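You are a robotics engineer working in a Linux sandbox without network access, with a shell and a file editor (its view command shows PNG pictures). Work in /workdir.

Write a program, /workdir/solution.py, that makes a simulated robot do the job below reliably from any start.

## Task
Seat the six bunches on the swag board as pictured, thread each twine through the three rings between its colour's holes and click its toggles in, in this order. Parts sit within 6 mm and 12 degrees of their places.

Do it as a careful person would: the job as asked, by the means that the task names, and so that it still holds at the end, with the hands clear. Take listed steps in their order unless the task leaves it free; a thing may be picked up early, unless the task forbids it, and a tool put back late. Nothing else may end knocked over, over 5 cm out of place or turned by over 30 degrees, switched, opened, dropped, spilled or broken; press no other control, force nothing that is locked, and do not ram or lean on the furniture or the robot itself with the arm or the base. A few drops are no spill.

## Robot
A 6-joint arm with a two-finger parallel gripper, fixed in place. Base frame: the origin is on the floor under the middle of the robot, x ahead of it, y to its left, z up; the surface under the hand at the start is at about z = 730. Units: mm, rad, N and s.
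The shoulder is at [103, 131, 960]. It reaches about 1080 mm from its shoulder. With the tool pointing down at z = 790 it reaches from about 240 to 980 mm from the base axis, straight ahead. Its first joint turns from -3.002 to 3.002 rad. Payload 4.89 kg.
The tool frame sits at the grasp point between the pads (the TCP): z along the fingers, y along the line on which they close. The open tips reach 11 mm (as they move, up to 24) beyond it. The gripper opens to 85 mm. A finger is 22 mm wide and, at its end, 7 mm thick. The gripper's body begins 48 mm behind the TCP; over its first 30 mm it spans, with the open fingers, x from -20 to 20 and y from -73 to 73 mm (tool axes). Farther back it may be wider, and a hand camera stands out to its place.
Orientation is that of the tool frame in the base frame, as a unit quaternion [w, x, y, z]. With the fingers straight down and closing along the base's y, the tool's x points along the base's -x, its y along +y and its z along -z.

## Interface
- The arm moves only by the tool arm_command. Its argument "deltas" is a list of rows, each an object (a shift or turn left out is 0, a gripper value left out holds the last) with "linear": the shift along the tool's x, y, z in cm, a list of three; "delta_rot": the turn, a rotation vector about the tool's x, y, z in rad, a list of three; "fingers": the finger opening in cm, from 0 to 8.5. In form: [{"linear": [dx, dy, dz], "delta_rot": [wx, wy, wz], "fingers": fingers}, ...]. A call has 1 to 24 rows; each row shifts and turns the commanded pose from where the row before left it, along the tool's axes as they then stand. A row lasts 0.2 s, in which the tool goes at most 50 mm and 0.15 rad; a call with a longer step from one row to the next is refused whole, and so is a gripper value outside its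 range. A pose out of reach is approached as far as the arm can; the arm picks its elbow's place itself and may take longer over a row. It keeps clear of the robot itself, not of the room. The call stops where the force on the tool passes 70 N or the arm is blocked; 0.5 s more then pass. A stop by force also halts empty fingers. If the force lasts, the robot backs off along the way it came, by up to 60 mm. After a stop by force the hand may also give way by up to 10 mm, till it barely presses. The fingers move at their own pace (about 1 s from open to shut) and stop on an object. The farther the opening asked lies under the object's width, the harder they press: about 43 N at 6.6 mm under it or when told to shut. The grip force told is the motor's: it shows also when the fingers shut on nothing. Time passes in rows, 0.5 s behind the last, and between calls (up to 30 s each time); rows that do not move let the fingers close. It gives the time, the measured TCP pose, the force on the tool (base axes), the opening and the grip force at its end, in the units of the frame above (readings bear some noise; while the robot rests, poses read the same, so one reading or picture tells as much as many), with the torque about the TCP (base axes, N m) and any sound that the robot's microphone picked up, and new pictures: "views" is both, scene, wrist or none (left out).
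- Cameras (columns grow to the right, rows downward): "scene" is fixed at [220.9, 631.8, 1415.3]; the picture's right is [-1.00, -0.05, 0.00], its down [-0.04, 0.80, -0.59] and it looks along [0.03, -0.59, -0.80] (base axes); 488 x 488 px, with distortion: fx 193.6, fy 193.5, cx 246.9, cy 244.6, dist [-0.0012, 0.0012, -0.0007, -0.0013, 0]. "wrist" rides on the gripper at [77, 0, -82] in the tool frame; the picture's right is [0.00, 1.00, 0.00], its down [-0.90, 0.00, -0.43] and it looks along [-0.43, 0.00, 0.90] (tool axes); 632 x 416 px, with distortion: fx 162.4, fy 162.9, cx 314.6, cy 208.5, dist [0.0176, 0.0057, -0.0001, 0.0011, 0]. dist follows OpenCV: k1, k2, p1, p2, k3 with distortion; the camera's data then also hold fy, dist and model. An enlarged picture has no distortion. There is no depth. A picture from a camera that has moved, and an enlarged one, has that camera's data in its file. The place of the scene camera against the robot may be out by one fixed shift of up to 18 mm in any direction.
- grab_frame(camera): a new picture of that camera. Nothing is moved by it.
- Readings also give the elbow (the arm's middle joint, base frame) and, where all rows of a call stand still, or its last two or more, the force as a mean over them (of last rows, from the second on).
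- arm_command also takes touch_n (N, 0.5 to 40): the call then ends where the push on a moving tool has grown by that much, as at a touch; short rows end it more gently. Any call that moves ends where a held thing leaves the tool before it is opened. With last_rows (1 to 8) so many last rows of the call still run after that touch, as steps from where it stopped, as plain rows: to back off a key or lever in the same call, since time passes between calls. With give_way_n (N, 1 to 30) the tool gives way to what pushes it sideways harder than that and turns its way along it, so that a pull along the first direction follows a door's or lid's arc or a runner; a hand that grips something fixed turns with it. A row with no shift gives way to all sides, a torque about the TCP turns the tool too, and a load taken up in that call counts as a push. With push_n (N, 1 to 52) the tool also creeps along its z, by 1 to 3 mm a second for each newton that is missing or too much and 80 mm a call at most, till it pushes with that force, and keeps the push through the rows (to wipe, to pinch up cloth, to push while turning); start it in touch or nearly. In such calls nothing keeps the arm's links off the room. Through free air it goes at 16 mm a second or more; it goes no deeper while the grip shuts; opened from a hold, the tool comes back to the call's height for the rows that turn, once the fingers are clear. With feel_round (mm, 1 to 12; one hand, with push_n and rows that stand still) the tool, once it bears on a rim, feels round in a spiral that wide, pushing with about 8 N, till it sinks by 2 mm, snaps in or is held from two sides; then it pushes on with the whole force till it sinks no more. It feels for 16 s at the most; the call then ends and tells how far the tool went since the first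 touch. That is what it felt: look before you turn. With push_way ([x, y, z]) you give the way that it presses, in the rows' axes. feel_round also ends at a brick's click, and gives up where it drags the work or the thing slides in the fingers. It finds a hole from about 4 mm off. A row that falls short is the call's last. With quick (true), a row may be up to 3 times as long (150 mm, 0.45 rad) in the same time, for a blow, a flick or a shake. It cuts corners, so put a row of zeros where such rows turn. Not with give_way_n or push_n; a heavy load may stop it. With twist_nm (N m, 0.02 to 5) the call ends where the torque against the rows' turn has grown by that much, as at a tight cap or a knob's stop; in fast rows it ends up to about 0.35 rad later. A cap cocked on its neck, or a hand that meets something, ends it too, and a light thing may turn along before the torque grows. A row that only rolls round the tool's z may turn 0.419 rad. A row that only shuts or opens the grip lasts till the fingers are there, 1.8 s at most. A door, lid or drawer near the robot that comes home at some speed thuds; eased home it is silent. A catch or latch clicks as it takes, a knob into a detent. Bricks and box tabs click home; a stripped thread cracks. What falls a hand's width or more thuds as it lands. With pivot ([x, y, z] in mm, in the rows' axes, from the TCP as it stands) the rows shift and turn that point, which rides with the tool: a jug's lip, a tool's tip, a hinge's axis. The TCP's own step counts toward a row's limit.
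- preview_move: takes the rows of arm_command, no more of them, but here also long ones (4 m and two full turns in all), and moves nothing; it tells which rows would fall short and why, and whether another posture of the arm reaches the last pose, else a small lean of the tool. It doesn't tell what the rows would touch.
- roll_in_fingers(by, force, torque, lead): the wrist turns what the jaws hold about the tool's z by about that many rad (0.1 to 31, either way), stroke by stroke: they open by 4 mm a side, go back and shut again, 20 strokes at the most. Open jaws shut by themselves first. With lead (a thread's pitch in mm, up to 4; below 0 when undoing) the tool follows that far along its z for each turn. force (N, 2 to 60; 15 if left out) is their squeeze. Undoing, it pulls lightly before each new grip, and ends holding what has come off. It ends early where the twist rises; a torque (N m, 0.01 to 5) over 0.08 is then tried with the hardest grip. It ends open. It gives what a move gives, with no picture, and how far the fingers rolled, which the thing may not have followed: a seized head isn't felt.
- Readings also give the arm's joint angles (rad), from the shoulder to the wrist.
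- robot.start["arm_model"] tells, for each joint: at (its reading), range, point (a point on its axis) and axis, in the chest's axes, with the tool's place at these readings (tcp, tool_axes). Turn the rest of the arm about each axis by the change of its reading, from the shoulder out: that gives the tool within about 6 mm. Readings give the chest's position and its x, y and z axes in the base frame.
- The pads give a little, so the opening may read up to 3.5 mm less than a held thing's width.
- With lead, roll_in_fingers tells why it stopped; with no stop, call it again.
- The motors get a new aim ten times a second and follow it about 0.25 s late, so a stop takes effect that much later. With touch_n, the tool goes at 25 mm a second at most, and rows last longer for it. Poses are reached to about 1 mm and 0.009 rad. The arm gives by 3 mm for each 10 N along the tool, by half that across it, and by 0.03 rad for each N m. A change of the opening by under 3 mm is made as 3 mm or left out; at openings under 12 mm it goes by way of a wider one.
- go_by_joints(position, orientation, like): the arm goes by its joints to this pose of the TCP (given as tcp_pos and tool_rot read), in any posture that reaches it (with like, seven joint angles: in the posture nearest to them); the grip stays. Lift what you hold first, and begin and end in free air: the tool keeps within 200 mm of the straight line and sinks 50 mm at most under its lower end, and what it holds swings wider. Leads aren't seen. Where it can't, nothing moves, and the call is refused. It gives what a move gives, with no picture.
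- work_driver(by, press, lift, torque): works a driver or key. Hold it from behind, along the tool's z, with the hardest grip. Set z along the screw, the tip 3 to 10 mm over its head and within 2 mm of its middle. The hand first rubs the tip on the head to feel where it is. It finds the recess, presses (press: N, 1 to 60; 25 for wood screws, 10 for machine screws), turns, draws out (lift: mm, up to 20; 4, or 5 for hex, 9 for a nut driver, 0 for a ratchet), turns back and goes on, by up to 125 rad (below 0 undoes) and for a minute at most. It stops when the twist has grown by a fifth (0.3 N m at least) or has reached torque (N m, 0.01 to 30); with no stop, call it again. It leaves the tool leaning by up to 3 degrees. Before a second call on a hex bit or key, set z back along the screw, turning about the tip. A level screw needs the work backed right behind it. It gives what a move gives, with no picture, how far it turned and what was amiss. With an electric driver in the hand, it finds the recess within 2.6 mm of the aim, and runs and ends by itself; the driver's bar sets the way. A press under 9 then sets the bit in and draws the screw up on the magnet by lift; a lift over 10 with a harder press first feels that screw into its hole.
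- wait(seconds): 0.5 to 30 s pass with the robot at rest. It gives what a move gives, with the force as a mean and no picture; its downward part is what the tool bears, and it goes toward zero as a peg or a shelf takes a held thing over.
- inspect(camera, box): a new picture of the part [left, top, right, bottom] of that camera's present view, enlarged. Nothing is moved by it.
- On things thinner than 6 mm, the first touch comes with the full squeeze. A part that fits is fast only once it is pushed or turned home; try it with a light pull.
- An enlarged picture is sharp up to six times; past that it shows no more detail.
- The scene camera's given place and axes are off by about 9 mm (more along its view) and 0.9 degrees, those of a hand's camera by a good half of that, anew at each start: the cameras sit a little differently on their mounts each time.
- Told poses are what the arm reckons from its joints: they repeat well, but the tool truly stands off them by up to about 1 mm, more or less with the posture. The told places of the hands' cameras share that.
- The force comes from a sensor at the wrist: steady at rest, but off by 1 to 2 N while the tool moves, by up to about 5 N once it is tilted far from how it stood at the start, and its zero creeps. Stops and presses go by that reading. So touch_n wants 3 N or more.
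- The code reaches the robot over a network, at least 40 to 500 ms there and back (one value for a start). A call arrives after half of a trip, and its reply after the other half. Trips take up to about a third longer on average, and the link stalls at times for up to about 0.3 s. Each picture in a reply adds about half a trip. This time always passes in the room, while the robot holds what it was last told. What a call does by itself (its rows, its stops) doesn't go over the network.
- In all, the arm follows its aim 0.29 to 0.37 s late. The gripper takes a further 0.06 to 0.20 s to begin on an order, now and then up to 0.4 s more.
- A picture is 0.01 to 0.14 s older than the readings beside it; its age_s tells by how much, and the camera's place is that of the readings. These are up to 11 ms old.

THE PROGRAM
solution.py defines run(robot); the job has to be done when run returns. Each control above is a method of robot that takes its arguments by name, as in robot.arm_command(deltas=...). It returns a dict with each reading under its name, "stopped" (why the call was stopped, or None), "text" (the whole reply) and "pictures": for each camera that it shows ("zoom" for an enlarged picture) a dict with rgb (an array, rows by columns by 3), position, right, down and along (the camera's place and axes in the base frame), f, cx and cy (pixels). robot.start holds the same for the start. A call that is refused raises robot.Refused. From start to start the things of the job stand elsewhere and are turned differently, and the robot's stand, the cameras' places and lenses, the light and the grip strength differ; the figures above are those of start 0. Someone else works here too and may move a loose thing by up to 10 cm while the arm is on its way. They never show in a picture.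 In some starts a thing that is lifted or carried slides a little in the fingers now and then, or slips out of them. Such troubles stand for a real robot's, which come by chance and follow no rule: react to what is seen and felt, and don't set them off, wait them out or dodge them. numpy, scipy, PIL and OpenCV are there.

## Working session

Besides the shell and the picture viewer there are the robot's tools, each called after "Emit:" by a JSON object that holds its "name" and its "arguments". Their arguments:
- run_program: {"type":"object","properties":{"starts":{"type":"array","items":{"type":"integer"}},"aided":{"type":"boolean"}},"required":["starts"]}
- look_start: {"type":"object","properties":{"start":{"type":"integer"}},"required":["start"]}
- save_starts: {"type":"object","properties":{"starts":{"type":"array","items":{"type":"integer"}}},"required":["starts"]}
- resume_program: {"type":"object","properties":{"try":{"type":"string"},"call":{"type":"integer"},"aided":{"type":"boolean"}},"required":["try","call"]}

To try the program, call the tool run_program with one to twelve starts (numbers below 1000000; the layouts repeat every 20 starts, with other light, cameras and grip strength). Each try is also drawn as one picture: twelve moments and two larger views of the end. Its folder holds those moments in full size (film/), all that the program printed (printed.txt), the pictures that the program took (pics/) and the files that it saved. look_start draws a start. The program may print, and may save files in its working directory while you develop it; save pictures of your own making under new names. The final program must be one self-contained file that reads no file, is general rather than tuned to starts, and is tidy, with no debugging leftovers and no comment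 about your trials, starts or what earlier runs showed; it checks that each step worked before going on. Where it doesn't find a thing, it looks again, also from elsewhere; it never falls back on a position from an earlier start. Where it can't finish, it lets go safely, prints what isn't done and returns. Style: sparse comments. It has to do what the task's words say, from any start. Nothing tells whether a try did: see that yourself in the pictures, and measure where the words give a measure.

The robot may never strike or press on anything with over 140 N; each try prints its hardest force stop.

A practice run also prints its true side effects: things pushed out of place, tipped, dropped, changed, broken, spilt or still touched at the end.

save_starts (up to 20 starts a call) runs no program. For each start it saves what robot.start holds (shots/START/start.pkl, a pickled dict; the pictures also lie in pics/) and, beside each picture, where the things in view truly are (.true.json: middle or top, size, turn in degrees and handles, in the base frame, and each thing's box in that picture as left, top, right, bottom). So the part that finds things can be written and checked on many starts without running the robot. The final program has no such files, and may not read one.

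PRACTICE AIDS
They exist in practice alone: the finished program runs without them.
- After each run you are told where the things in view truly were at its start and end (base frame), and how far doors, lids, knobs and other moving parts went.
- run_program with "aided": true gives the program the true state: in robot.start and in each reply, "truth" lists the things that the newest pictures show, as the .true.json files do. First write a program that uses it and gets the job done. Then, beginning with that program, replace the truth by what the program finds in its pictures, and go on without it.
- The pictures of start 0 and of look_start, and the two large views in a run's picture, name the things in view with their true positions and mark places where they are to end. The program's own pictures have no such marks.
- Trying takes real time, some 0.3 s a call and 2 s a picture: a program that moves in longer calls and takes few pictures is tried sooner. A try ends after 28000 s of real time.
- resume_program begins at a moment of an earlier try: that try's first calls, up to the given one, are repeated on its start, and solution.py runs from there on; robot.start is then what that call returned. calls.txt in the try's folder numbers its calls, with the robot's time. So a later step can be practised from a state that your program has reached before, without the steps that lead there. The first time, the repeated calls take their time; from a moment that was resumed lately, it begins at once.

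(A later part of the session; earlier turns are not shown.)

View /workdir/pics/m_scene.png

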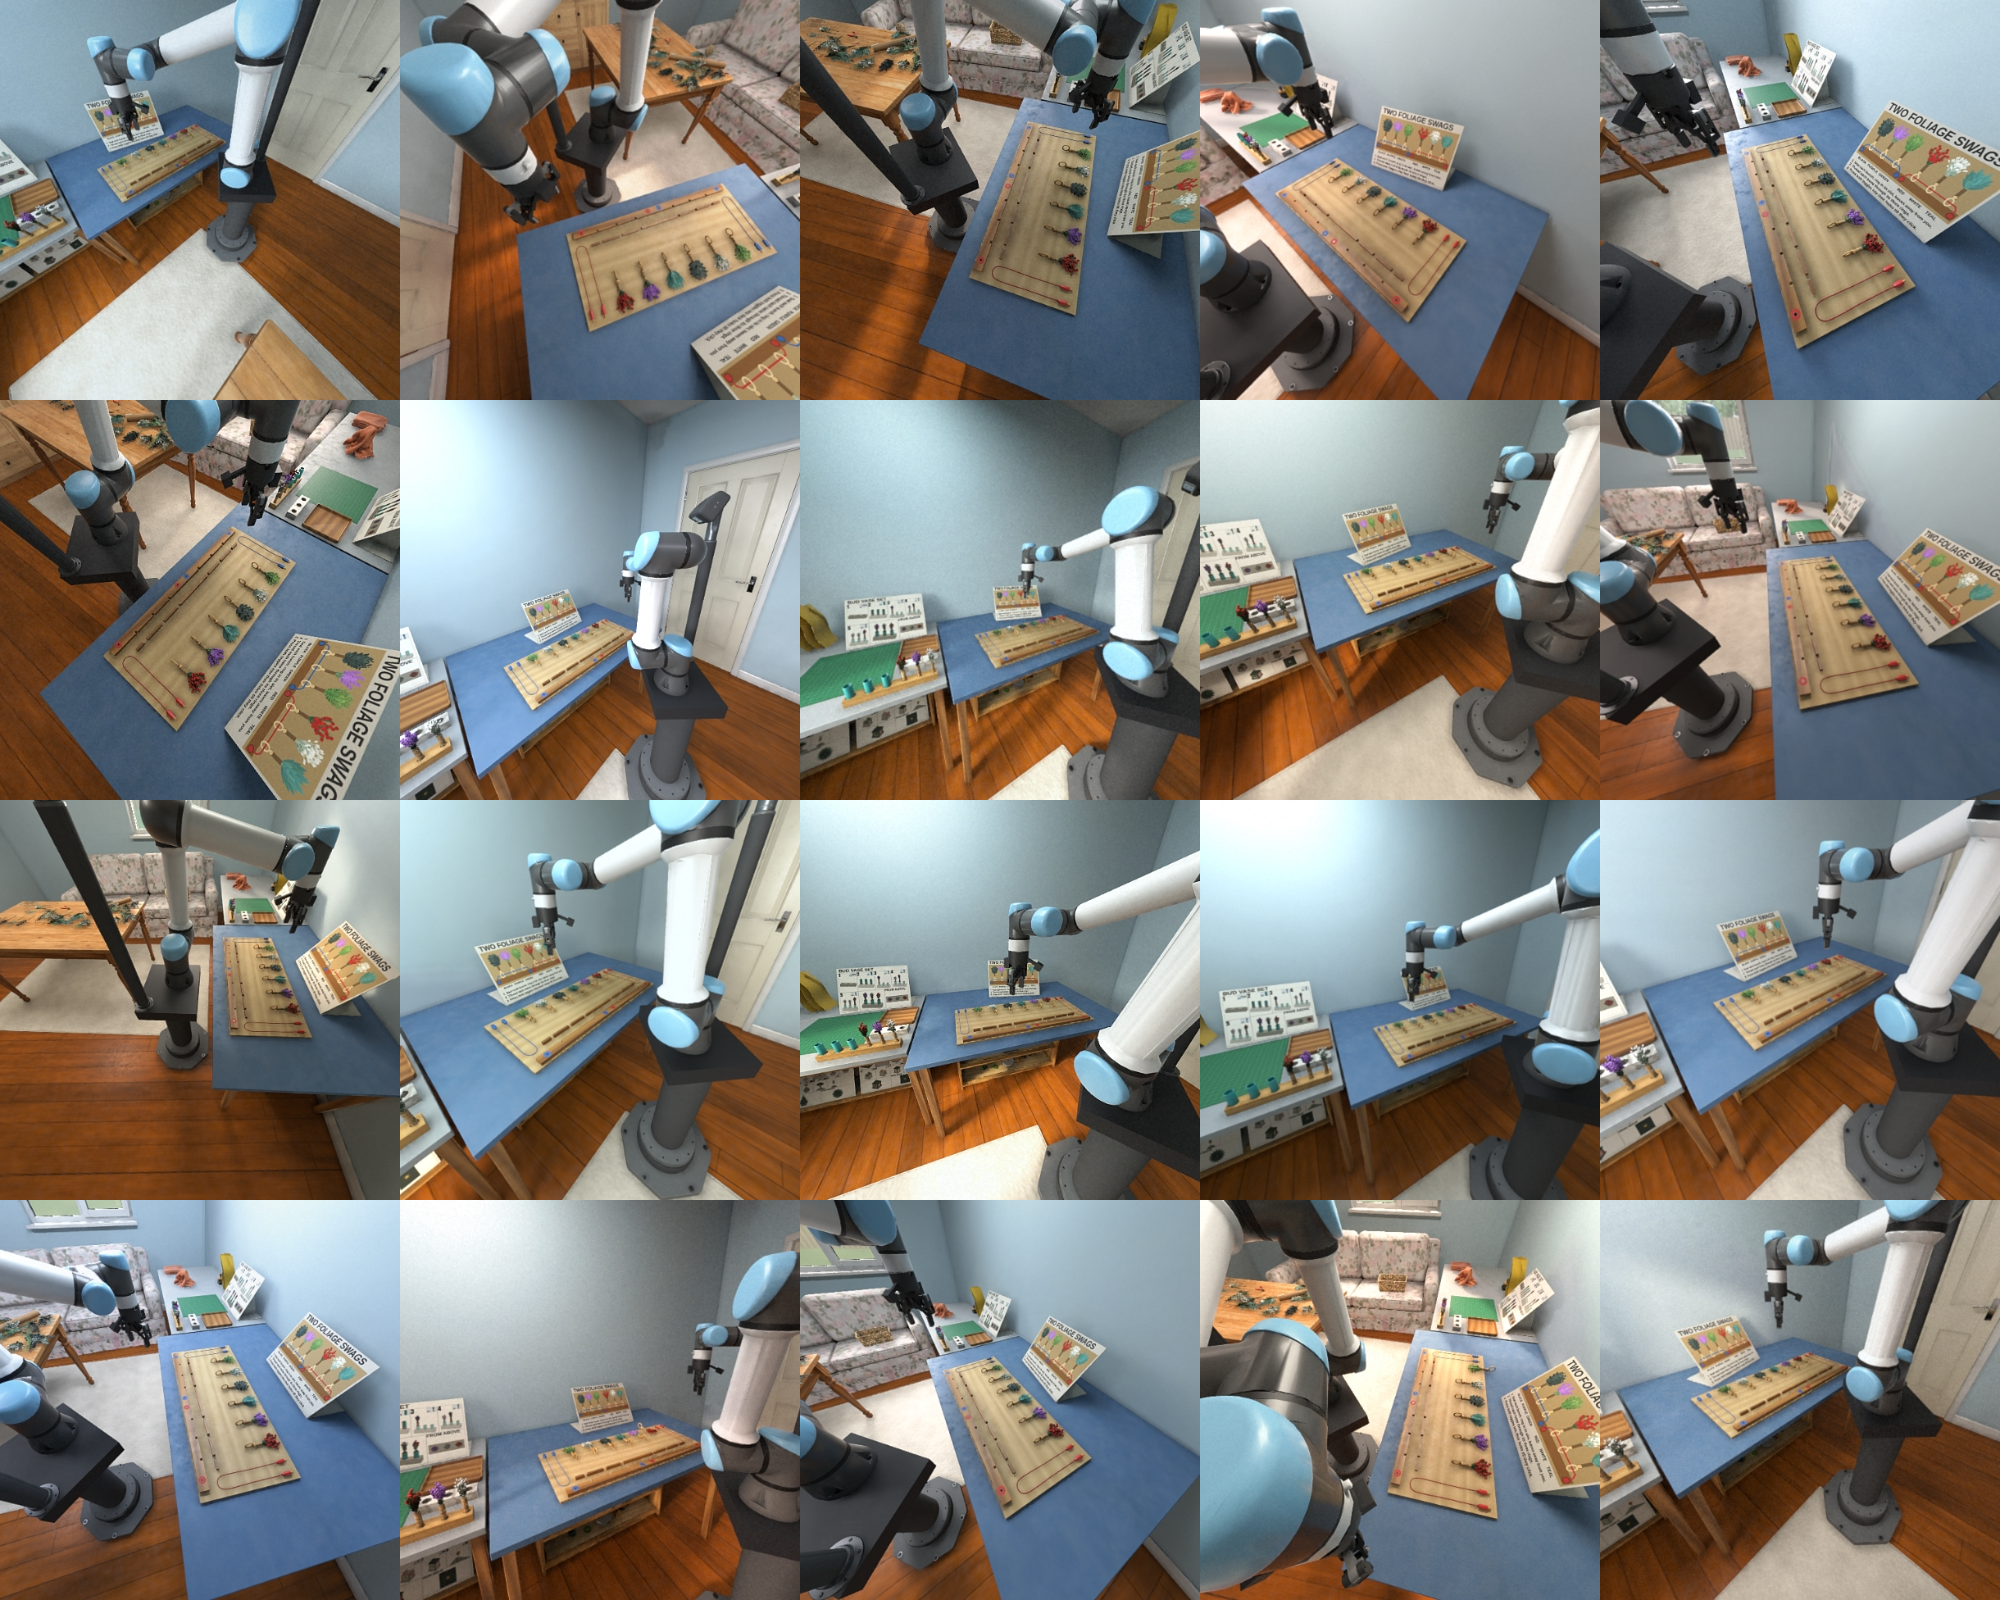

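View /workdir/pics/m_wrist.png

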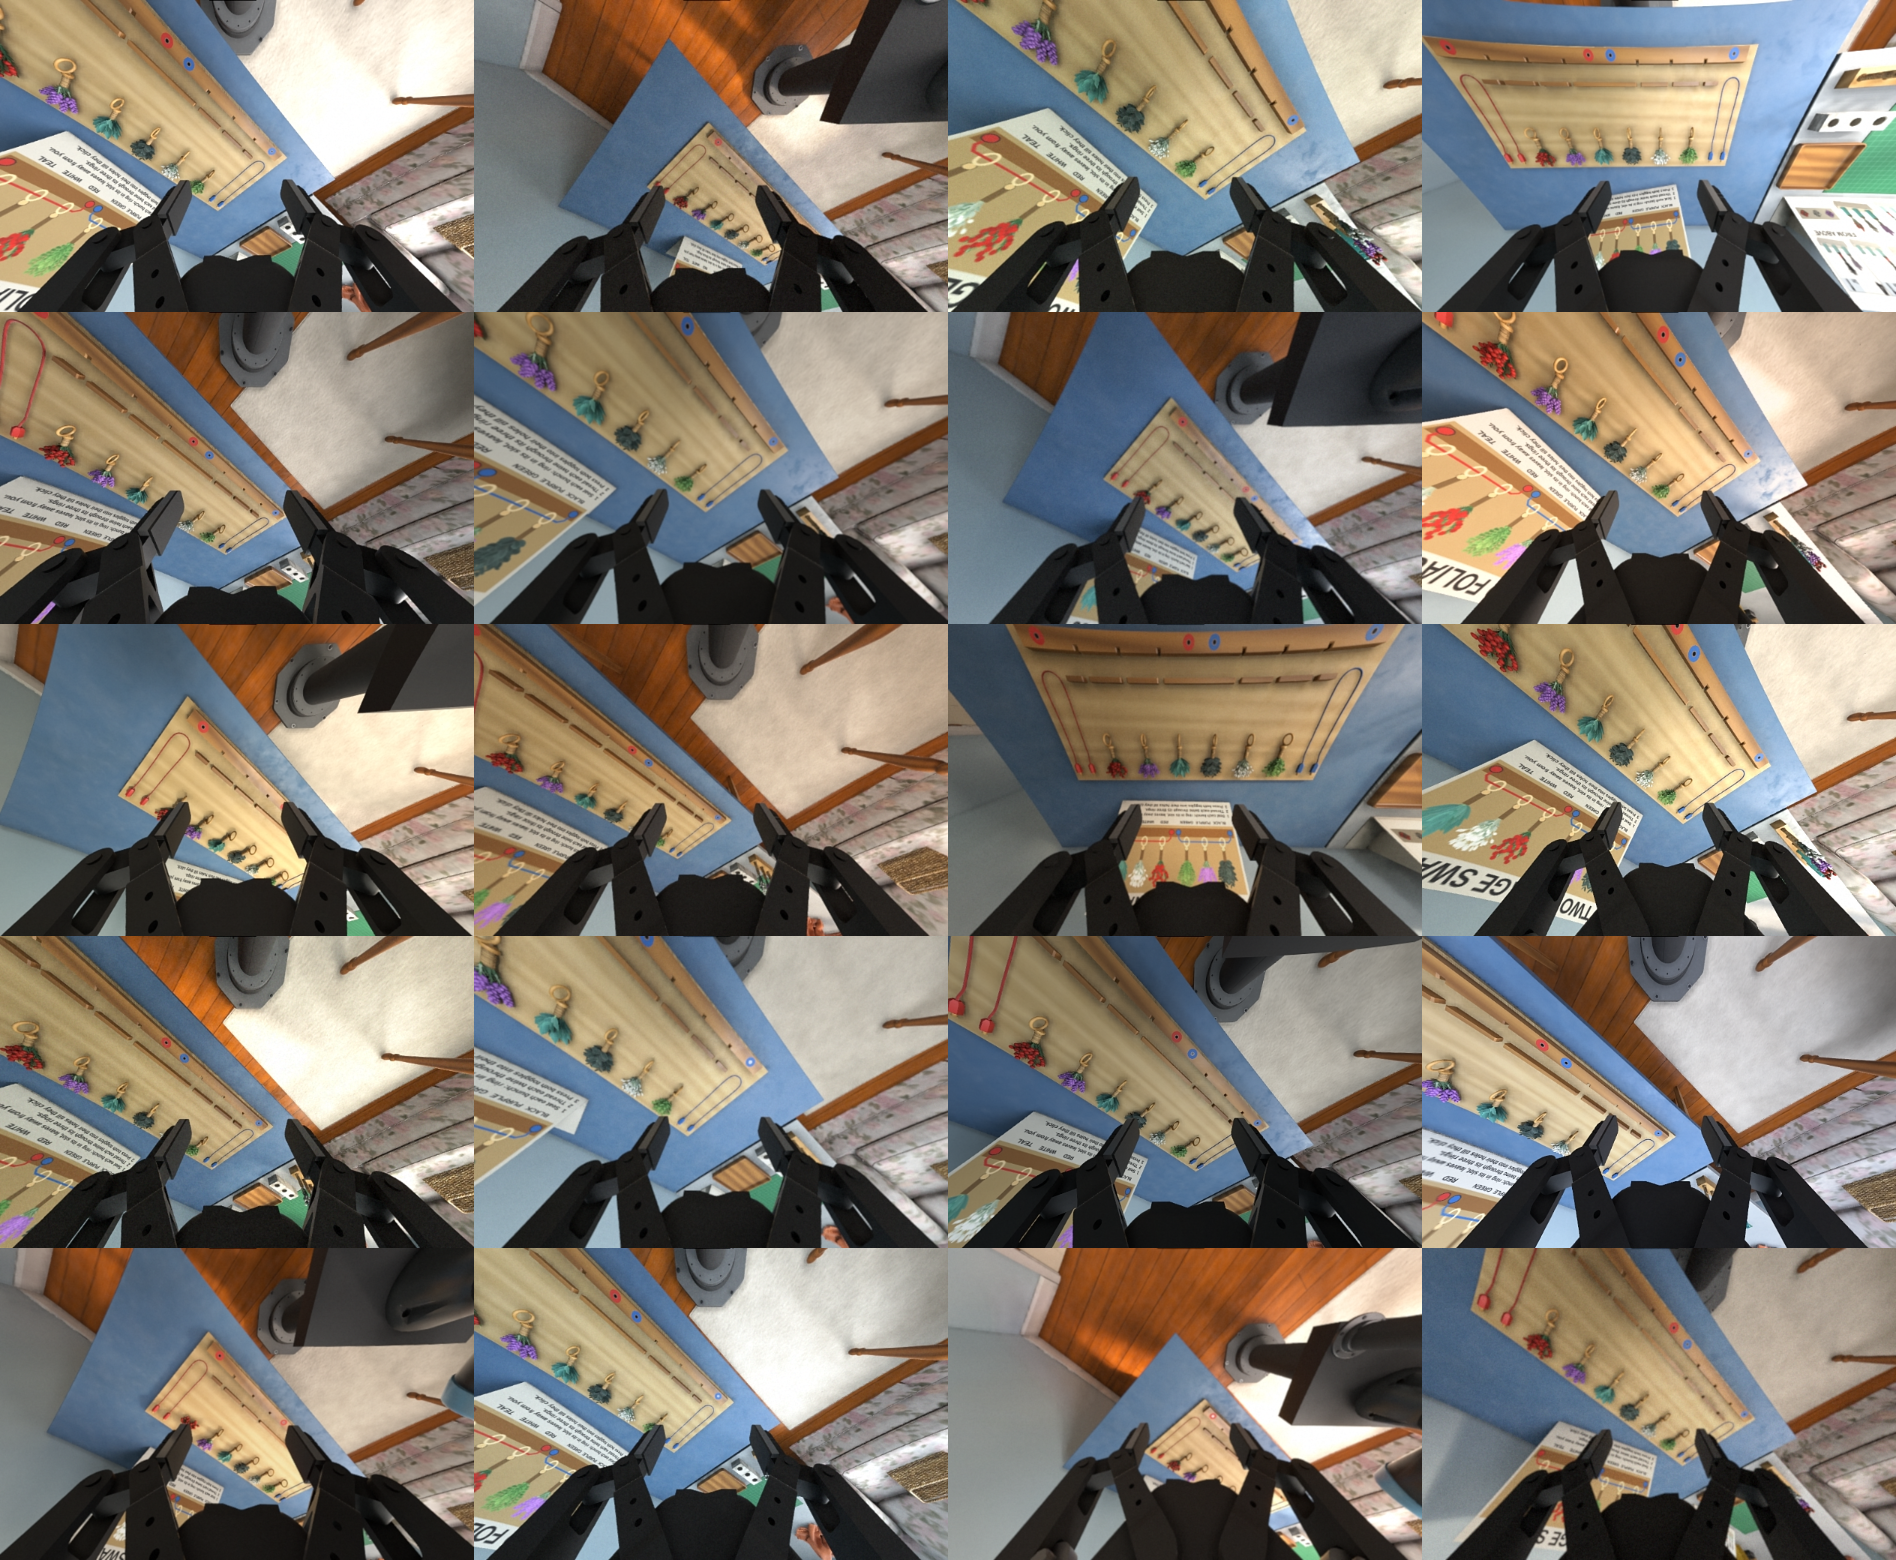

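```bash
cd /workdir; mkdir -p dev; cat > dev/base.py <<'EOF'
import numpy as np, cv2, pickle
from scipy.spatial.transform import Rotation as Rot

def quat_R(q):
    return Rot.from_quat([q[1], q[2], q[3], q[0]]).as_matrix()
def Rz(a): return Rot.from_rotvec([0,0,a]).as_matrix()
def Rx(a): return Rot.from_rotvec([a,0,0]).as_matrix()
def Ry(a): return Rot.from_rotvec([0,a,0]).as_matrix()

class Arm:
    def __init__(s, robot):
        s.r = robot; s.take(robot.start); s.n=0
    def take(s, rep):
        s.rep = rep
        s.p = np.array(rep['tcp_pos'], float); s.R = quat_R(rep['tool_rot'])
        return rep
    def rows(s, p0,R0,p1,R1,step=45,turn=0.14,fingers=None):
        rv = Rot.from_matrix(R0.T@R1).as_rotvec()
        n = int(max(1,np.ceil(np.linalg.norm(p1-p0)/step),np.ceil(np.linalg.norm(rv)/turn)))
        out=[];R=R0
        for i in range(n):
            row={'linear':(R.T@(p1-p0)/n/10).tolist(),'delta_rot':(rv/n).tolist()}
            if fingers is not None: row['fingers']=fingers/10
            out.append(row); R=R@Rot.from_rotvec(rv/n).as_matrix()
        return out
    def go(s,p,R=None,step=45,turn=0.14,fingers=None,**kw):
        R=s.R if R is None else R
        rows=s.rows(s.p,s.R,np.array(p,float),R,step,turn,fingers)
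        for i in range(0,len(rows),24):
            rep=s.take(s.r.arm_command(deltas=rows[i:i+24],**kw))
            if rep['stopped']: break
        print('go',np.round(p,1),'->',s.p,'err',np.round(s.p-p,1),'rot',np.round(Rot.from_matrix(R.T@s.R).as_rotvec(),3),rep['force'],rep['opening'],rep['stopped'],rep['t'])
        return rep
    def save(s,pic,name):
        pickle.dump(dict(pic=pic,p=s.p,R=s.R),open(name+'.pkl','wb'))
        cv2.imwrite(name+'.png',pic['rgb'][:,:,::-1])
    def snap(s,name,box=None,cam='wrist'):
        if box is None:
            rep=s.r.grab_frame(camera=cam); pic=rep['pictures'][cam]
        else:
            rep=s.r.inspect(camera=cam,box=box); pic=rep['pictures']['zoom']
        s.save(pic,name); return rep

def board_truth(robot):
    th={}
    tr=robot.start['truth']
    for t in (tr['things'] if isinstance(tr,dict) else tr): th.setdefault(t['name'],t)
    w=th['ringed willow bunch']; B=Rz(np.radians(w['yaw']))
    if 'swag board' in th: c=np.array(th['swag board']['centre'],float)
    else: c=np.array(w['centre'])-B@np.array([-52.5,-95,0])
    c[2]=0
    return c,B
# tool down, camera on the +v side
DOWN=np.array([[0,1,0],[1,0,0],[0,0,-1.]]).T
EOF
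cat > dev/e1.py <<'EOF'
def run(robot):
    print(type(robot.start['truth']), dir(robot))
    a=Arm(robot); c,B=board_truth(robot)
    W=lambda u,v,z: c+B@np.array([u,v,z])
    R=B@DOWN
    a.go(W(0,0,1000),R@Ry(0.2))
    rep=a.snap('over'); print(rep['text'], rep.keys())
    rep=a.snap('over_z',[100,0,530,280]); print(rep['text'], {k:(v if k!='rgb' else v.shape) for k,v in rep['pictures']['zoom'].items()})
    rep=a.snap('over_z2',[260,50,365,120]); print({k:(v if k!='rgb' else v.shape) for k,v in rep['pictures']['zoom'].items()})
    a.go(W(0,-150,920),R@Ry(-0.6))
    a.snap('poster'); a.snap('poster_z',[200,60,430,300])
    a.go(W(0,100,800),R@Ry(0.2))
    a.snap('mid'); a.snap('mid_z',[160,0,470,260])
    a.go(W(300,100,800),R@Ry(0.2))
    a.snap('end'); a.snap('end_z',[160,0,470,260])
    a.go(W(300,-110,820),R@Ry(0.2))
    a.snap('tog'); a.snap('tog_z',[160,0,520,260])
    R2=B@Rz(np.pi/2)@DOWN
    a.go(W(320,-100,810),R2@Ry(-0.3))
    a.snap('side'); a.snap('side_z',[160,60,470,300])
    a.go(W(320,120,790),R2@Ry(-0.3))
    a.snap('side2'); a.snap('side2_z',[160,60,470,300])
EOF
cat dev/base.py dev/e1.py > solution.py
```

```text
(no output)
```

Emit:
{"name": "run_program", "arguments": {"starts": [3], "aided": true}}

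```text
start 3: the program ran to its end; ended at 16 s after 22 calls; force stops 0; side effects: none; picture: runs/003_start3/film.png
truly, at the start (base frame, mm): ringed willow bunch middle [590.0, -78.0, 759.0], turned 90.0 degrees; ringed bud bunch middle [590.0, 132.0, 759.0], turned 90.0 degrees; ringed berry bunch middle [590.0, -288.0, 759.0], turned 90.0 degrees; ringed fern bunch middle [590.0, 238.0, 759.0], turned 90.0 degrees; ringed heather bunch middle [590.0, -182.0, 759.0], turned 90.0 degrees; ringed eucalyptus bunch middle [590.0, 28.0, 759.0], turned 90.0 degrees; red twine middle [495.0, -390.0, 743.0]; red toggle middle [633.0, -412.0, 747.0], turned 90.0 degrees; red toggle middle [633.0, -368.0, 747.0], turned 90.0 degrees; blue twine middle [495.0, 340.0, 743.0]; blue toggle middle [633.0, 362.0, 747.0], turned 90.0 degrees; blue toggle middle [633.0, 318.0, 747.0], turned 90.0 degrees; swag board middle [495.0, -25.0, 743.0], turned 90.0 degrees
truly, at the end (base frame, mm): ringed willow bunch middle [590.0, -78.0, 759.0], turned 90.0 degrees; ringed bud bunch middle [590.0, 132.0, 759.0], turned 90.0 degrees; ringed berry bunch middle [590.0, -288.0, 759.0], turned 90.0 degrees; ringed fern bunch middle [590.0, 238.0, 759.0], turned 90.0 degrees; ringed heather bunch middle [590.0, -182.0, 759.0], turned 90.0 degrees; ringed eucalyptus bunch middle [590.0, 28.0, 759.0], turned 90.0 degrees; red twine middle [495.0, -390.0, 743.0]; red toggle middle [633.0, -412.0, 747.0], turned 90.0 degrees; red toggle middle [633.0, -368.0, 747.0], turned 90.0 degrees; blue twine middle [495.0, 340.0, 743.0]; blue toggle middle [633.0, 362.0, 747.0], turned 90.0 degrees; blue toggle middle [633.0, 318.0, 747.0], turned 90.0 degrees; swag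 board middle [495.0, -25.0, 743.0], turned 90.0 degrees; bud posy middle [402.0, 658.0, 806.0], turned -90.0 degrees; heather posy middle [402.0, 713.0, 806.0], turned -90.0 degrees; marble vase stand middle [515.0, 718.0, 746.0], turned -90.0 degrees
<class 'list'> ['Refused', '__class__', '__delattr__', '__dict__', '__dir__', '__doc__', '__eq__', '__firstlineno__', '__format__', '__ge__', '__getattr__', '__getattribute__', '__getstate__', '__gt__', '__hash__', '__init__', '__init_subclass__', '__le__', '__lt__', '__module__', '__ne__', '__new__', '__reduce__', '__reduce_ex__', '__repr__', '__setattr__', '__sizeof__', '__static_attributes__', '__str__', '__subclasshook__', '__weakref__', '_answer', '_n', 'start']
go [ 495.  -25. 1000.] -> [495.3 -24.6 999.7] err [ 0.3  0.4 -0.3] rot [-0.004 -0.002 -0.   ] [0.4, 0.4, 0.2] 85.1 None 1.6
taken dict_keys(['stopped', 'text', 'taken', 'truth', 'pictures'])
1.53 times; it has an f, cx and cy of its own {'position': array([ 436.8,  -25. , 1094.9]), 'right': array([-7.0e-04,  1.0e+00,  1.3e-03]), 'down': array([9.704e-01, 4.000e-04, 2.418e-01]), 'along': array([ 0.2418,  0.0015, -0.9704]), 'f': 249.0, 'cx': 316.5, 'cy': 305.9, 'age_s': 0.02, 'rgb': (415, 632, 3)}
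{'position': array([ 436.7,  -25. , 1094.9]), 'right': array([-8.0e-04,  1.0e+00,  1.1e-03]), 'down': array([9.704e-01, 6.000e-04, 2.417e-01]), 'along': array([ 0.2417,  0.0013, -0.9704]), 'f': 985.1, 'cx': 329.1, 'cy': 942.1, 'age_s': 0.03, 'rgb': (415, 632, 3)}
go [645. -25. 920.] -> [644.7 -25.5 921. ] err [-0.3 -0.5  1. ] rot [ 0.008  0.007 -0.   ] [-0.1, -0.8, 0.6] 85.1 None 3.9
go [395. -25. 800.] -> [395.9 -25.8 798.3] err [ 0.9 -0.8 -1.7] rot [-0.004 -0.01  -0.002] [0.0, 0.1, 0.6] 85.1 None 6.3
go [395. 275. 800.] -> [393.2 275.7 799. ] err [-1.8  0.7 -1. ] rot [ 0.004  0.002 -0.004] [-0.5, 0.4, 0.6] 85.1 None 8.9
go [605. 275. 820.] -> [606.  273.9 819.9] err [ 1.  -1.1 -0.1] rot [-0.004  0.004  0.004] [-0.5, 0.5, 0.5] 85.1 None 10.8
go [595. 295. 810.] -> [595.2 294.9 810.1] err [ 0.2 -0.1  0.1] rot [ 0.001  0.    -0.   ] [-0.4, -0.3, 0.2] 85.1 None 14.2
go [375. 295. 790.] -> [374.8 294.5 789.8] err [-0.2 -0.5 -0.2] rot [ 0.002  0.002 -0.005] [-0.6, 0.8, 0.2] 85.1 None 16.2
```

```bash
cd /workdir/runs/003_start3; ls . film pics; cat calls.txt | cut -c1-200 | head -30; python3 -c "
import cv2,numpy as np
def m(names,out):
    ims=[cv2.imread(n+'.png') for n in names]
    ims=[cv2.copyMakeBorder(i,0,max(0,640-i.shape[0]) if False else max(0,max(j.shape[0] for j in ims)-i.shape[0]),0,max(j.shape[1] for j in ims)-i.shape[1],0) for i in ims]
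    cv2.imwrite(out,np.vstack([np.hstack(ims[i:i+2]) for i in range(0,len(ims),2)]))
m(['over','over_z','poster','poster_z'],'/workdir/pics/a.png')
m(['mid','mid_z','end','end_z'],'/workdir/pics/b.png')
m(['tog','tog_z','side','side_z','side2','side2_z'],'/workdir/pics/c.png')
"
```

```text
.:
calls.txt
end.pkl
end.png
end_z.pkl
end_z.png
film
film.png
mid.pkl
mid.png
mid_z.pkl
mid_z.png
over.pkl
over.png
over_z.pkl
over_z.png
over_z2.pkl
over_z2.png
pics
poster.pkl
poster.png
poster_z.pkl
poster_z.png
printed.txt
side.pkl
side.png
side2.pkl
side2.png
side2_z.pkl
side2_z.png
side_z.pkl
side_z.png
solution.py
tog.pkl
tog.png
tog_z.pkl
tog_z.png

film:
00_0s.png
01_0s.png
02_6s.png
03_6s.png
04_6s.png
05_6s.png
06_14s.png
07_14s.png
08_14s.png
09_14s.png
10_16s.png
11_16s.png

pics:
000_scene.json
000_scene.png
000_wrist.json
000_wrist.png
002_wrist.json
002_wrist.png
003_zoom.json
003_zoom.png
004_zoom.json
004_zoom.png
006_wrist.json
006_wrist.png
007_zoom.json
007_zoom.png
010_wrist.json
010_wrist.png
011_zoom.json
011_zoom.png
013_wrist.json
013_wrist.png
014_zoom.json
014_zoom.png
016_wrist.json
016_wrist.png
017_zoom.json
017_zoom.png
020_wrist.json
020_wrist.png
021_zoom.json
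021_zoom.png
023_wrist.json
023_wrist.png
024_zoom.json
024_zoom.png
1 1.6 s arm_command
2 1.7 s grab_frame
3 1.8 s inspect
4 1.9 s inspect
5 3.9 s arm_command
6 4.0 s grab_frame
7 4.1 s inspect
8 6.3 s arm_command
9 6.4 s grab_frame
10 6.5 s inspect
11 8.9 s arm_command
12 8.9 s grab_frame
13 9.1 s inspect
14 10.8 s arm_command
15 10.9 s grab_frame
16 11.0 s inspect
17 14.2 s arm_command
18 14.3 s grab_frame
19 14.4 s inspect
20 16.2 s arm_command
21 16.3 s grab_frame
22 16.4 s inspect
```

View /workdir/pics/a.png

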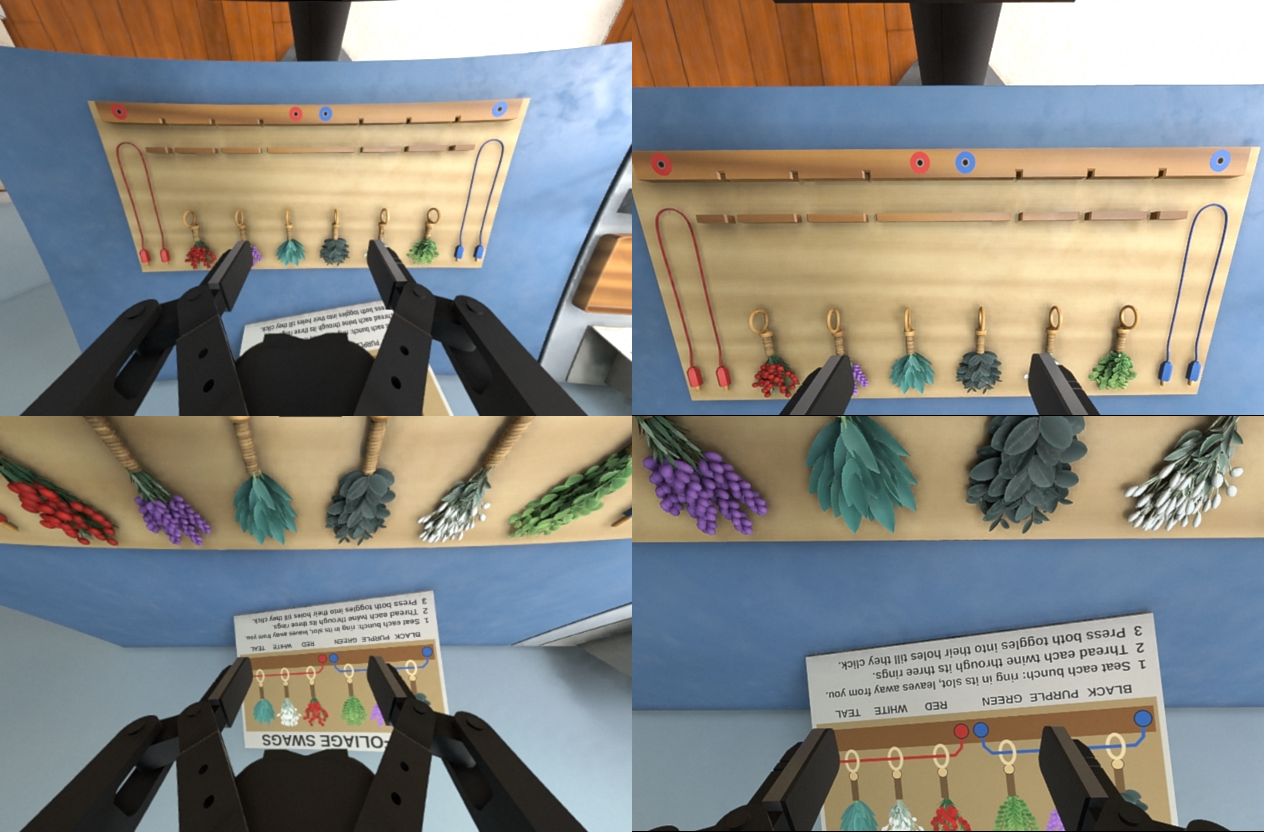

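View /workdir/pics/b.png

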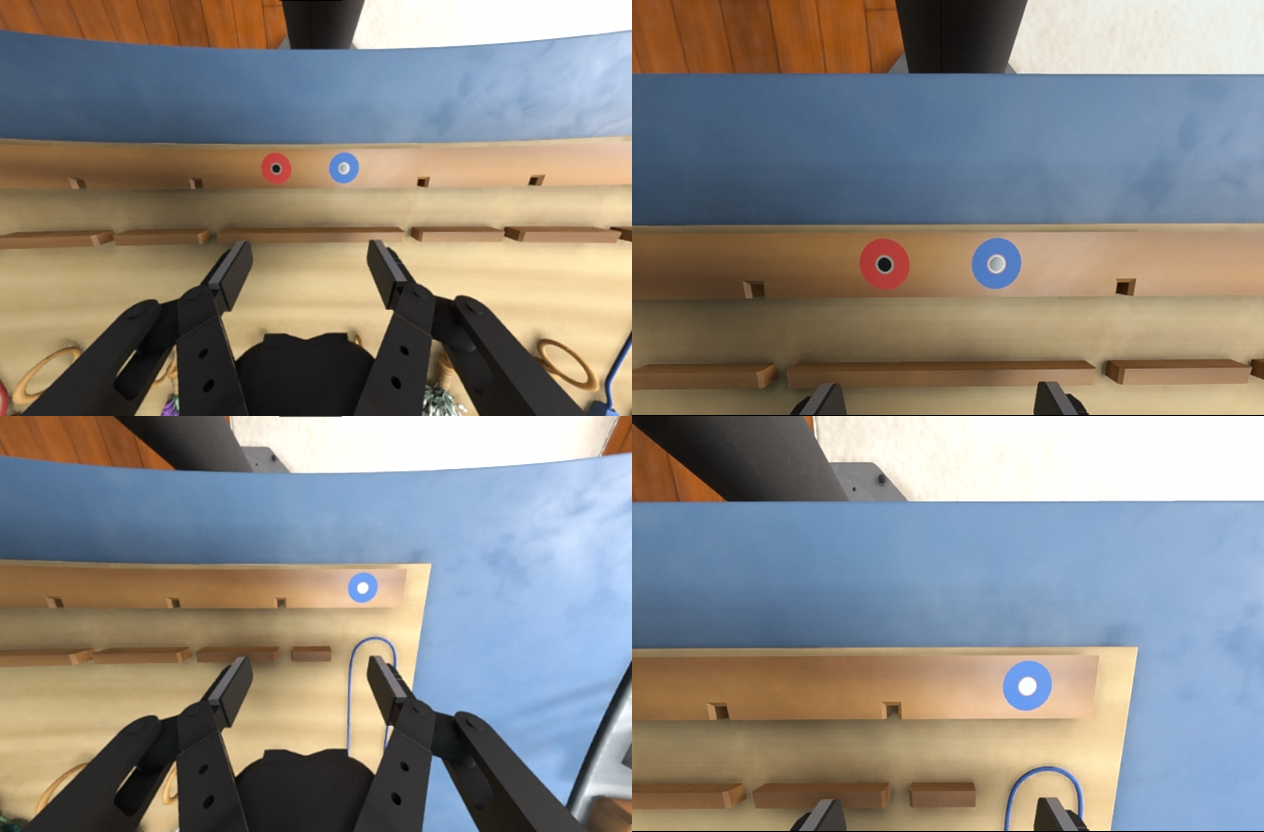

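View /workdir/pics/c.png

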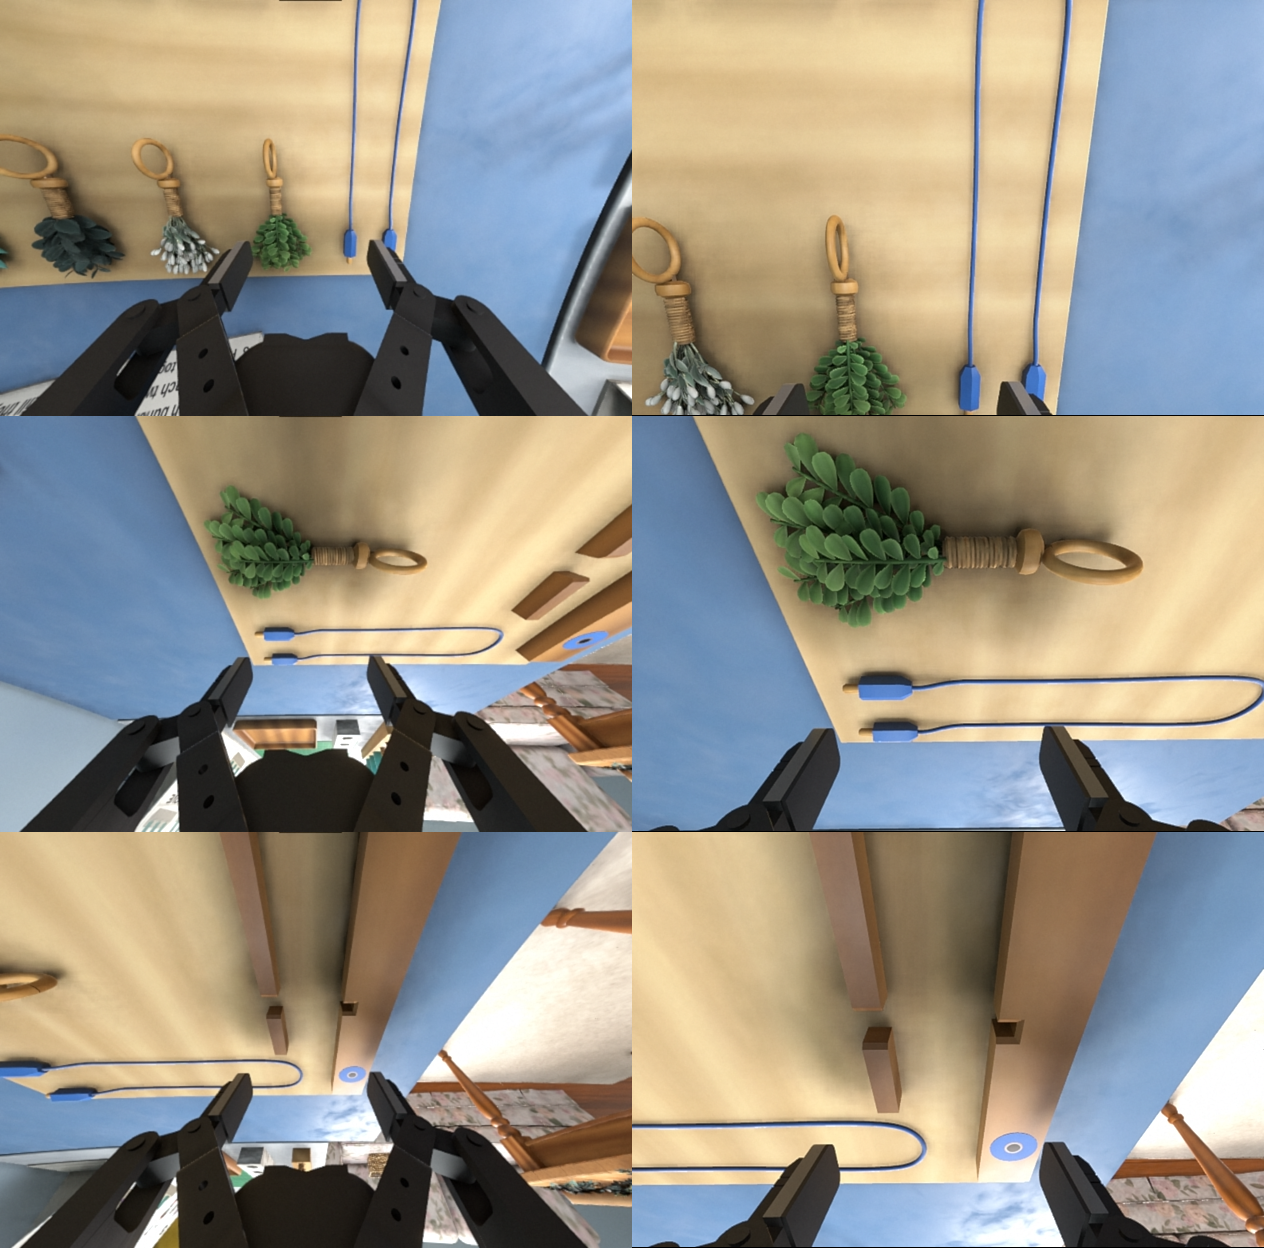

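```bash
cd /workdir; cat >> dev/base.py <<'EOF'

def zoom_at(a, name, P, half=52):
    """enlarged picture around world point P"""
    pic=a.r.start['pictures']['wrist']
    C=a.p+a.R@np.array([77,0,-82.]); al=a.R@np.array([-0.4306,0,0.9026]); dn=a.R@np.array([-0.9026,0,-0.4306]); rt=a.R[:,1]
    d=P-C; x=d@rt/(d@al); y=d@dn/(d@al); r2=x*x+y*y; k=1+pic['dist'][0]*r2+pic['dist'][1]*r2*r2
    px=pic['cx']+pic['f']*x*k; py=pic['cy']+pic['f']*y*k
    hw,hh=half,half*416/632
    px=np.clip(px,hw,632-hw); py=np.clip(py,hh,416-hh)
    return a.snap(name,[int(px-hw),int(py-hh),int(px+hw),int(py+hh)])
def look(a,P,R,dist,ang=0.15):
    """put the camera dist from P, with P ang rad toward the camera side of tool z"""
    d=R@np.array([np.sin(ang),0,np.cos(ang)])
    a.go(P-dist*d-R@np.array([77,0,-82.]),R); a.take(a.r.wait(seconds=0.5))
EOF
cat > dev/e2.py <<'EOF'
def run(robot):
    a=Arm(robot); c,B=board_truth(robot)
    W=lambda u,v,z: c+B@np.array([u,v,z])
    R=B@DOWN
    a.go(W(0,60,860),R)
    for i in range(2): print('wait',a.take(robot.wait(seconds=0.5))['tcp_pos'],a.rep['tool_rot'])
    for i in range(3): print('zero',a.take(robot.arm_command(deltas=[{}]))['tcp_pos'],a.rep['tool_rot'])
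    for d in (0.03,0.03,0.03,0.1,0.1,-0.1,-0.1,1,-1,1,-1): print('step',d,a.take(robot.arm_command(deltas=[{'linear':[d,0,0]}]))['tcp_pos'],a.rep['tool_rot'],a.rep['t'])
    print(a.rep['text'])
    k=0
    for yaw,tilt,dist in [(0,0,150),(0,0,260),(0,-0.5,170),(np.pi/2,0,150),(np.pi/2,-0.6,170),(np.pi*0.9,0,160),(0,0,200),(-np.pi/2,0,150),(-np.pi/2,-0.6,170)]:
        RR=B@Rz(yaw)@DOWN@Ry(tilt)
        look(a,W(0,150,757),RR,dist,-0.1)
        zoom_at(a,f'cal{k}',W(0,150,757),70); k+=1
        print(a.rep['joint angles'])
    for u in (-365,365):
        look(a,W(u,150,757),R,150,-0.1); zoom_at(a,f'cal{k}',W(u,150,757),52); k+=1
    # slot and notch
    k=0
    for u in (-280,-195,-110,110,195,280):
        look(a,W(u,110,757),R,140,-0.1); zoom_at(a,f'slot{k}',W(u,110,757),60); k+=1
    look(a,W(110,135,750),R@Ry(0.6),140,-0.1); zoom_at(a,'slotA',W(110,135,750))
    look(a,W(110,85,750),R@Ry(-0.7),150,-0.2); zoom_at(a,'slotB',W(110,85,750))
    look(a,W(110,110,750),B@Rz(np.pi/2)@DOWN@Ry(-0.7),150,-0.2); zoom_at(a,'slotC',W(110,110,750),60)
    a.go(W(110,0,860))
    look(a,W(263,-70,759),R,150,-0.1); zoom_at(a,'bunchA',W(263,-70,759),90)
    look(a,W(263,-70,759),B@Rz(-np.pi/2)@DOWN@Ry(-0.8),160,-0.35); zoom_at(a,'bunchB',W(263,-70,759),60)
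    look(a,W(343,-138,747),B@Rz(-np.pi/2)@DOWN@Ry(-0.7),160,-0.2); zoom_at(a,'togA',W(343,-138,747))
    look(a,W(343,-138,747),R,130,-0.1); zoom_at(a,'togB',W(343,-138,747))
    a.go(W(200,0,900),R)
    for f in (60,40,20,13,0):
        a.go(a.p,fingers=f); a.take(robot.wait(seconds=0.5)); print(a.rep['opening']); a.snap(f'fing{f}',[230,190,400,302])
EOF
cat dev/base.py dev/e2.py > solution.py
```

```text
(no output)
```

Emit:
{"name": "run_program", "arguments": {"starts": [3], "aided": true}}

```text
start 3: the program ran to its end; ended at 115 s after 106 calls; force stops 0; side effects: none; picture: runs/004_start3/film.png
truly, at the start (base frame, mm): ringed willow bunch middle [590.0, -78.0, 759.0], turned 90.0 degrees; ringed bud bunch middle [590.0, 132.0, 759.0], turned 90.0 degrees; ringed berry bunch middle [590.0, -288.0, 759.0], turned 90.0 degrees; ringed fern bunch middle [590.0, 238.0, 759.0], turned 90.0 degrees; ringed heather bunch middle [590.0, -182.0, 759.0], turned 90.0 degrees; ringed eucalyptus bunch middle [590.0, 28.0, 759.0], turned 90.0 degrees; red twine middle [495.0, -390.0, 743.0]; red toggle middle [633.0, -412.0, 747.0], turned 90.0 degrees; red toggle middle [633.0, -368.0, 747.0], turned 90.0 degrees; blue twine middle [495.0, 340.0, 743.0]; blue toggle middle [633.0, 362.0, 747.0], turned 90.0 degrees; blue toggle middle [633.0, 318.0, 747.0], turned 90.0 degrees; swag board middle [495.0, -25.0, 743.0], turned 90.0 degrees
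truly, at the end (base frame, mm): ringed willow bunch middle [590.0, -78.0, 759.0], turned 90.0 degrees; ringed bud bunch middle [590.0, 132.0, 759.0], turned 90.0 degrees; ringed berry bunch middle [590.0, -288.0, 759.0], turned 90.0 degrees; ringed fern bunch middle [590.0, 238.0, 759.0], turned 90.0 degrees; ringed heather bunch middle [590.0, -182.0, 759.0], turned 90.0 degrees; ringed eucalyptus bunch middle [590.0, 28.0, 759.0], turned 90.0 degrees; red twine middle [495.0, -390.0, 743.0]; red toggle middle [633.0, -412.0, 747.0], turned 90.0 degrees; red toggle middle [633.0, -368.0, 747.0], turned 90.0 degrees; blue twine middle [495.0, 340.0, 743.0]; blue toggle middle [633.0, 362.0, 747.0], turned 90.0 degrees; blue toggle middle [633.0, 318.0, 747.0], turned 90.0 degrees; swag board middle [495.0, -25.0, 743.0], turned 90.0 degrees; swag leaflet middle [903.0, 13.0, 863.0], turned -79.0 degrees
  814.3] -> [ 451.1 -304.5  814.4] err [3.1 0.5 0.1] rot [-0.006 -0.002 -0.008] [-0.8, 0.0, 0.0] 85.1 None 61.3
go [ 448.  -220.   814.3] -> [ 448.3 -219.9  813.9] err [ 0.3  0.1 -0.4] rot [ 0.006 -0.     0.002] [0.3, -0.6, 0.5] 85.1 None 63.7
go [ 448.  -135.   814.3] -> [ 448.  -134.5  814.1] err [-0.   0.5 -0.2] rot [0.002 0.006 0.004] [0.1, 0.0, 0.3] 85.1 None 66.1
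go [448.   85.  814.3] -> [447.2  85.6 814.4] err [-0.8  0.6  0.1] rot [ 0.006 -0.004 -0.002] [-0.5, 0.2, 0.5] 85.1 None 69.0
go [448.  170.  814.3] -> [447.6 169.7 814. ] err [-0.4 -0.3 -0.3] rot [ 0.006 -0.004 -0.002] [0.2, 0.2, 0.8] 85.1 None 71.3
go [448.  255.  814.3] -> [448.9 255.5 814.5] err [0.9 0.5 0.2] rot [-0.002  0.002 -0.   ] [-0.2, -0.7, 0.2] 85.1 None 73.7
go [444.4  85.  761.7] -> [443.2  84.7 762.6] err [-1.2 -0.3  0.9] rot [0.002 0.001 0.007] [0.5, 1.9, 0.9] 85.1 None 76.7
go [404.2  85.  830.1] -> [413.1  84.8 813.7] err [  8.9  -0.2 -16.4] rot [-0.002  0.31   0.001] [-0.2, 0.1, 0.3] 85.1 None 80.5
go [385.   79.2 830.1] -> [413.1  84.8 813.9] err [ 28.1   5.6 -16.2] rot [0.816 0.241 1.348] [-0.2, 0.0, 0.2] 85.1 None 82.8
go [495.  85. 860.] -> [494.8  84.9 860.2] err [-0.2 -0.1  0.2] rot [0.    0.002 0.   ] [-1.3, -1.1, 0.4] 85.1 None 85.3
go [627.  238.  826.3] -> [626.5 239.4 825.5] err [-0.5  1.4 -0.8] rot [ 0.008  0.002 -0.   ] [-0.2, -0.2, 0.5] 85.1 None 87.1
go [565.  271.6 822.5] -> [565.2 270.6 822.4] err [ 0.2 -1.  -0.1] rot [-0.008  0.003  0.   ] [1.7, -0.6, -0.1] 85.1 None 91.6
go [633.  331.6 833.3] -> [632.9 331.8 832.9] err [-0.1  0.2 -0.4] rot [ 0.006 -0.006 -0.004] [1.7, -1.1, 0.6] 85.1 None 94.2
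go [697.  318.  794.4] -> [696.7 318.  794.7] err [-0.3  0.   0.3] rot [-0.006 -0.002  0.002] [-0.1, -0.6, -0.3] 85.1 None 98.7
go [495. 175. 900.] -> [495.8 175.1 900.4] err [0.8 0.1 0.4] rot [-0.004 -0.002  0.002] [-0.2, 0.2, 0.4] 85.1 None 101.9
go [495.8 175.1 900.4] -> [495.9 175.2 900.5] err [0.1 0.1 0.1] rot [0.008 0.01  0.   ] [0.3, 0.2, 0.4] 60.5 None 103.2
60.5
go [495.9 175.2 900.6] -> [495.9 175.1 900.6] err [ 0.  -0.1  0. ] rot [-0.     0.     0.002] [0.3, 0.4, 0.4] 40.5 None 105.8
40.5
go [496.  175.2 900.6] -> [495.9 175.1 900.6] err [-0.1 -0.1  0. ] rot [0. 0. 0.] [0.3, 0.2, 0.1] 20.5 None 108.4
20.5
go [495.9 175.1 900.6] -> [496.  175.1 900.6] err [0.1 0.  0. ] rot [ 0.    -0.    -0.002] [0.4, 0.6, 0.2] 13.1 None 110.8
13.1
go [495.9 175.1 900.6] -> [495.9 175.1 900.6] err [0. 0. 0.] rot [-0.     0.     0.002] [0.1, 0.3, 0.1] 0.0 None 113.3
0.0
```

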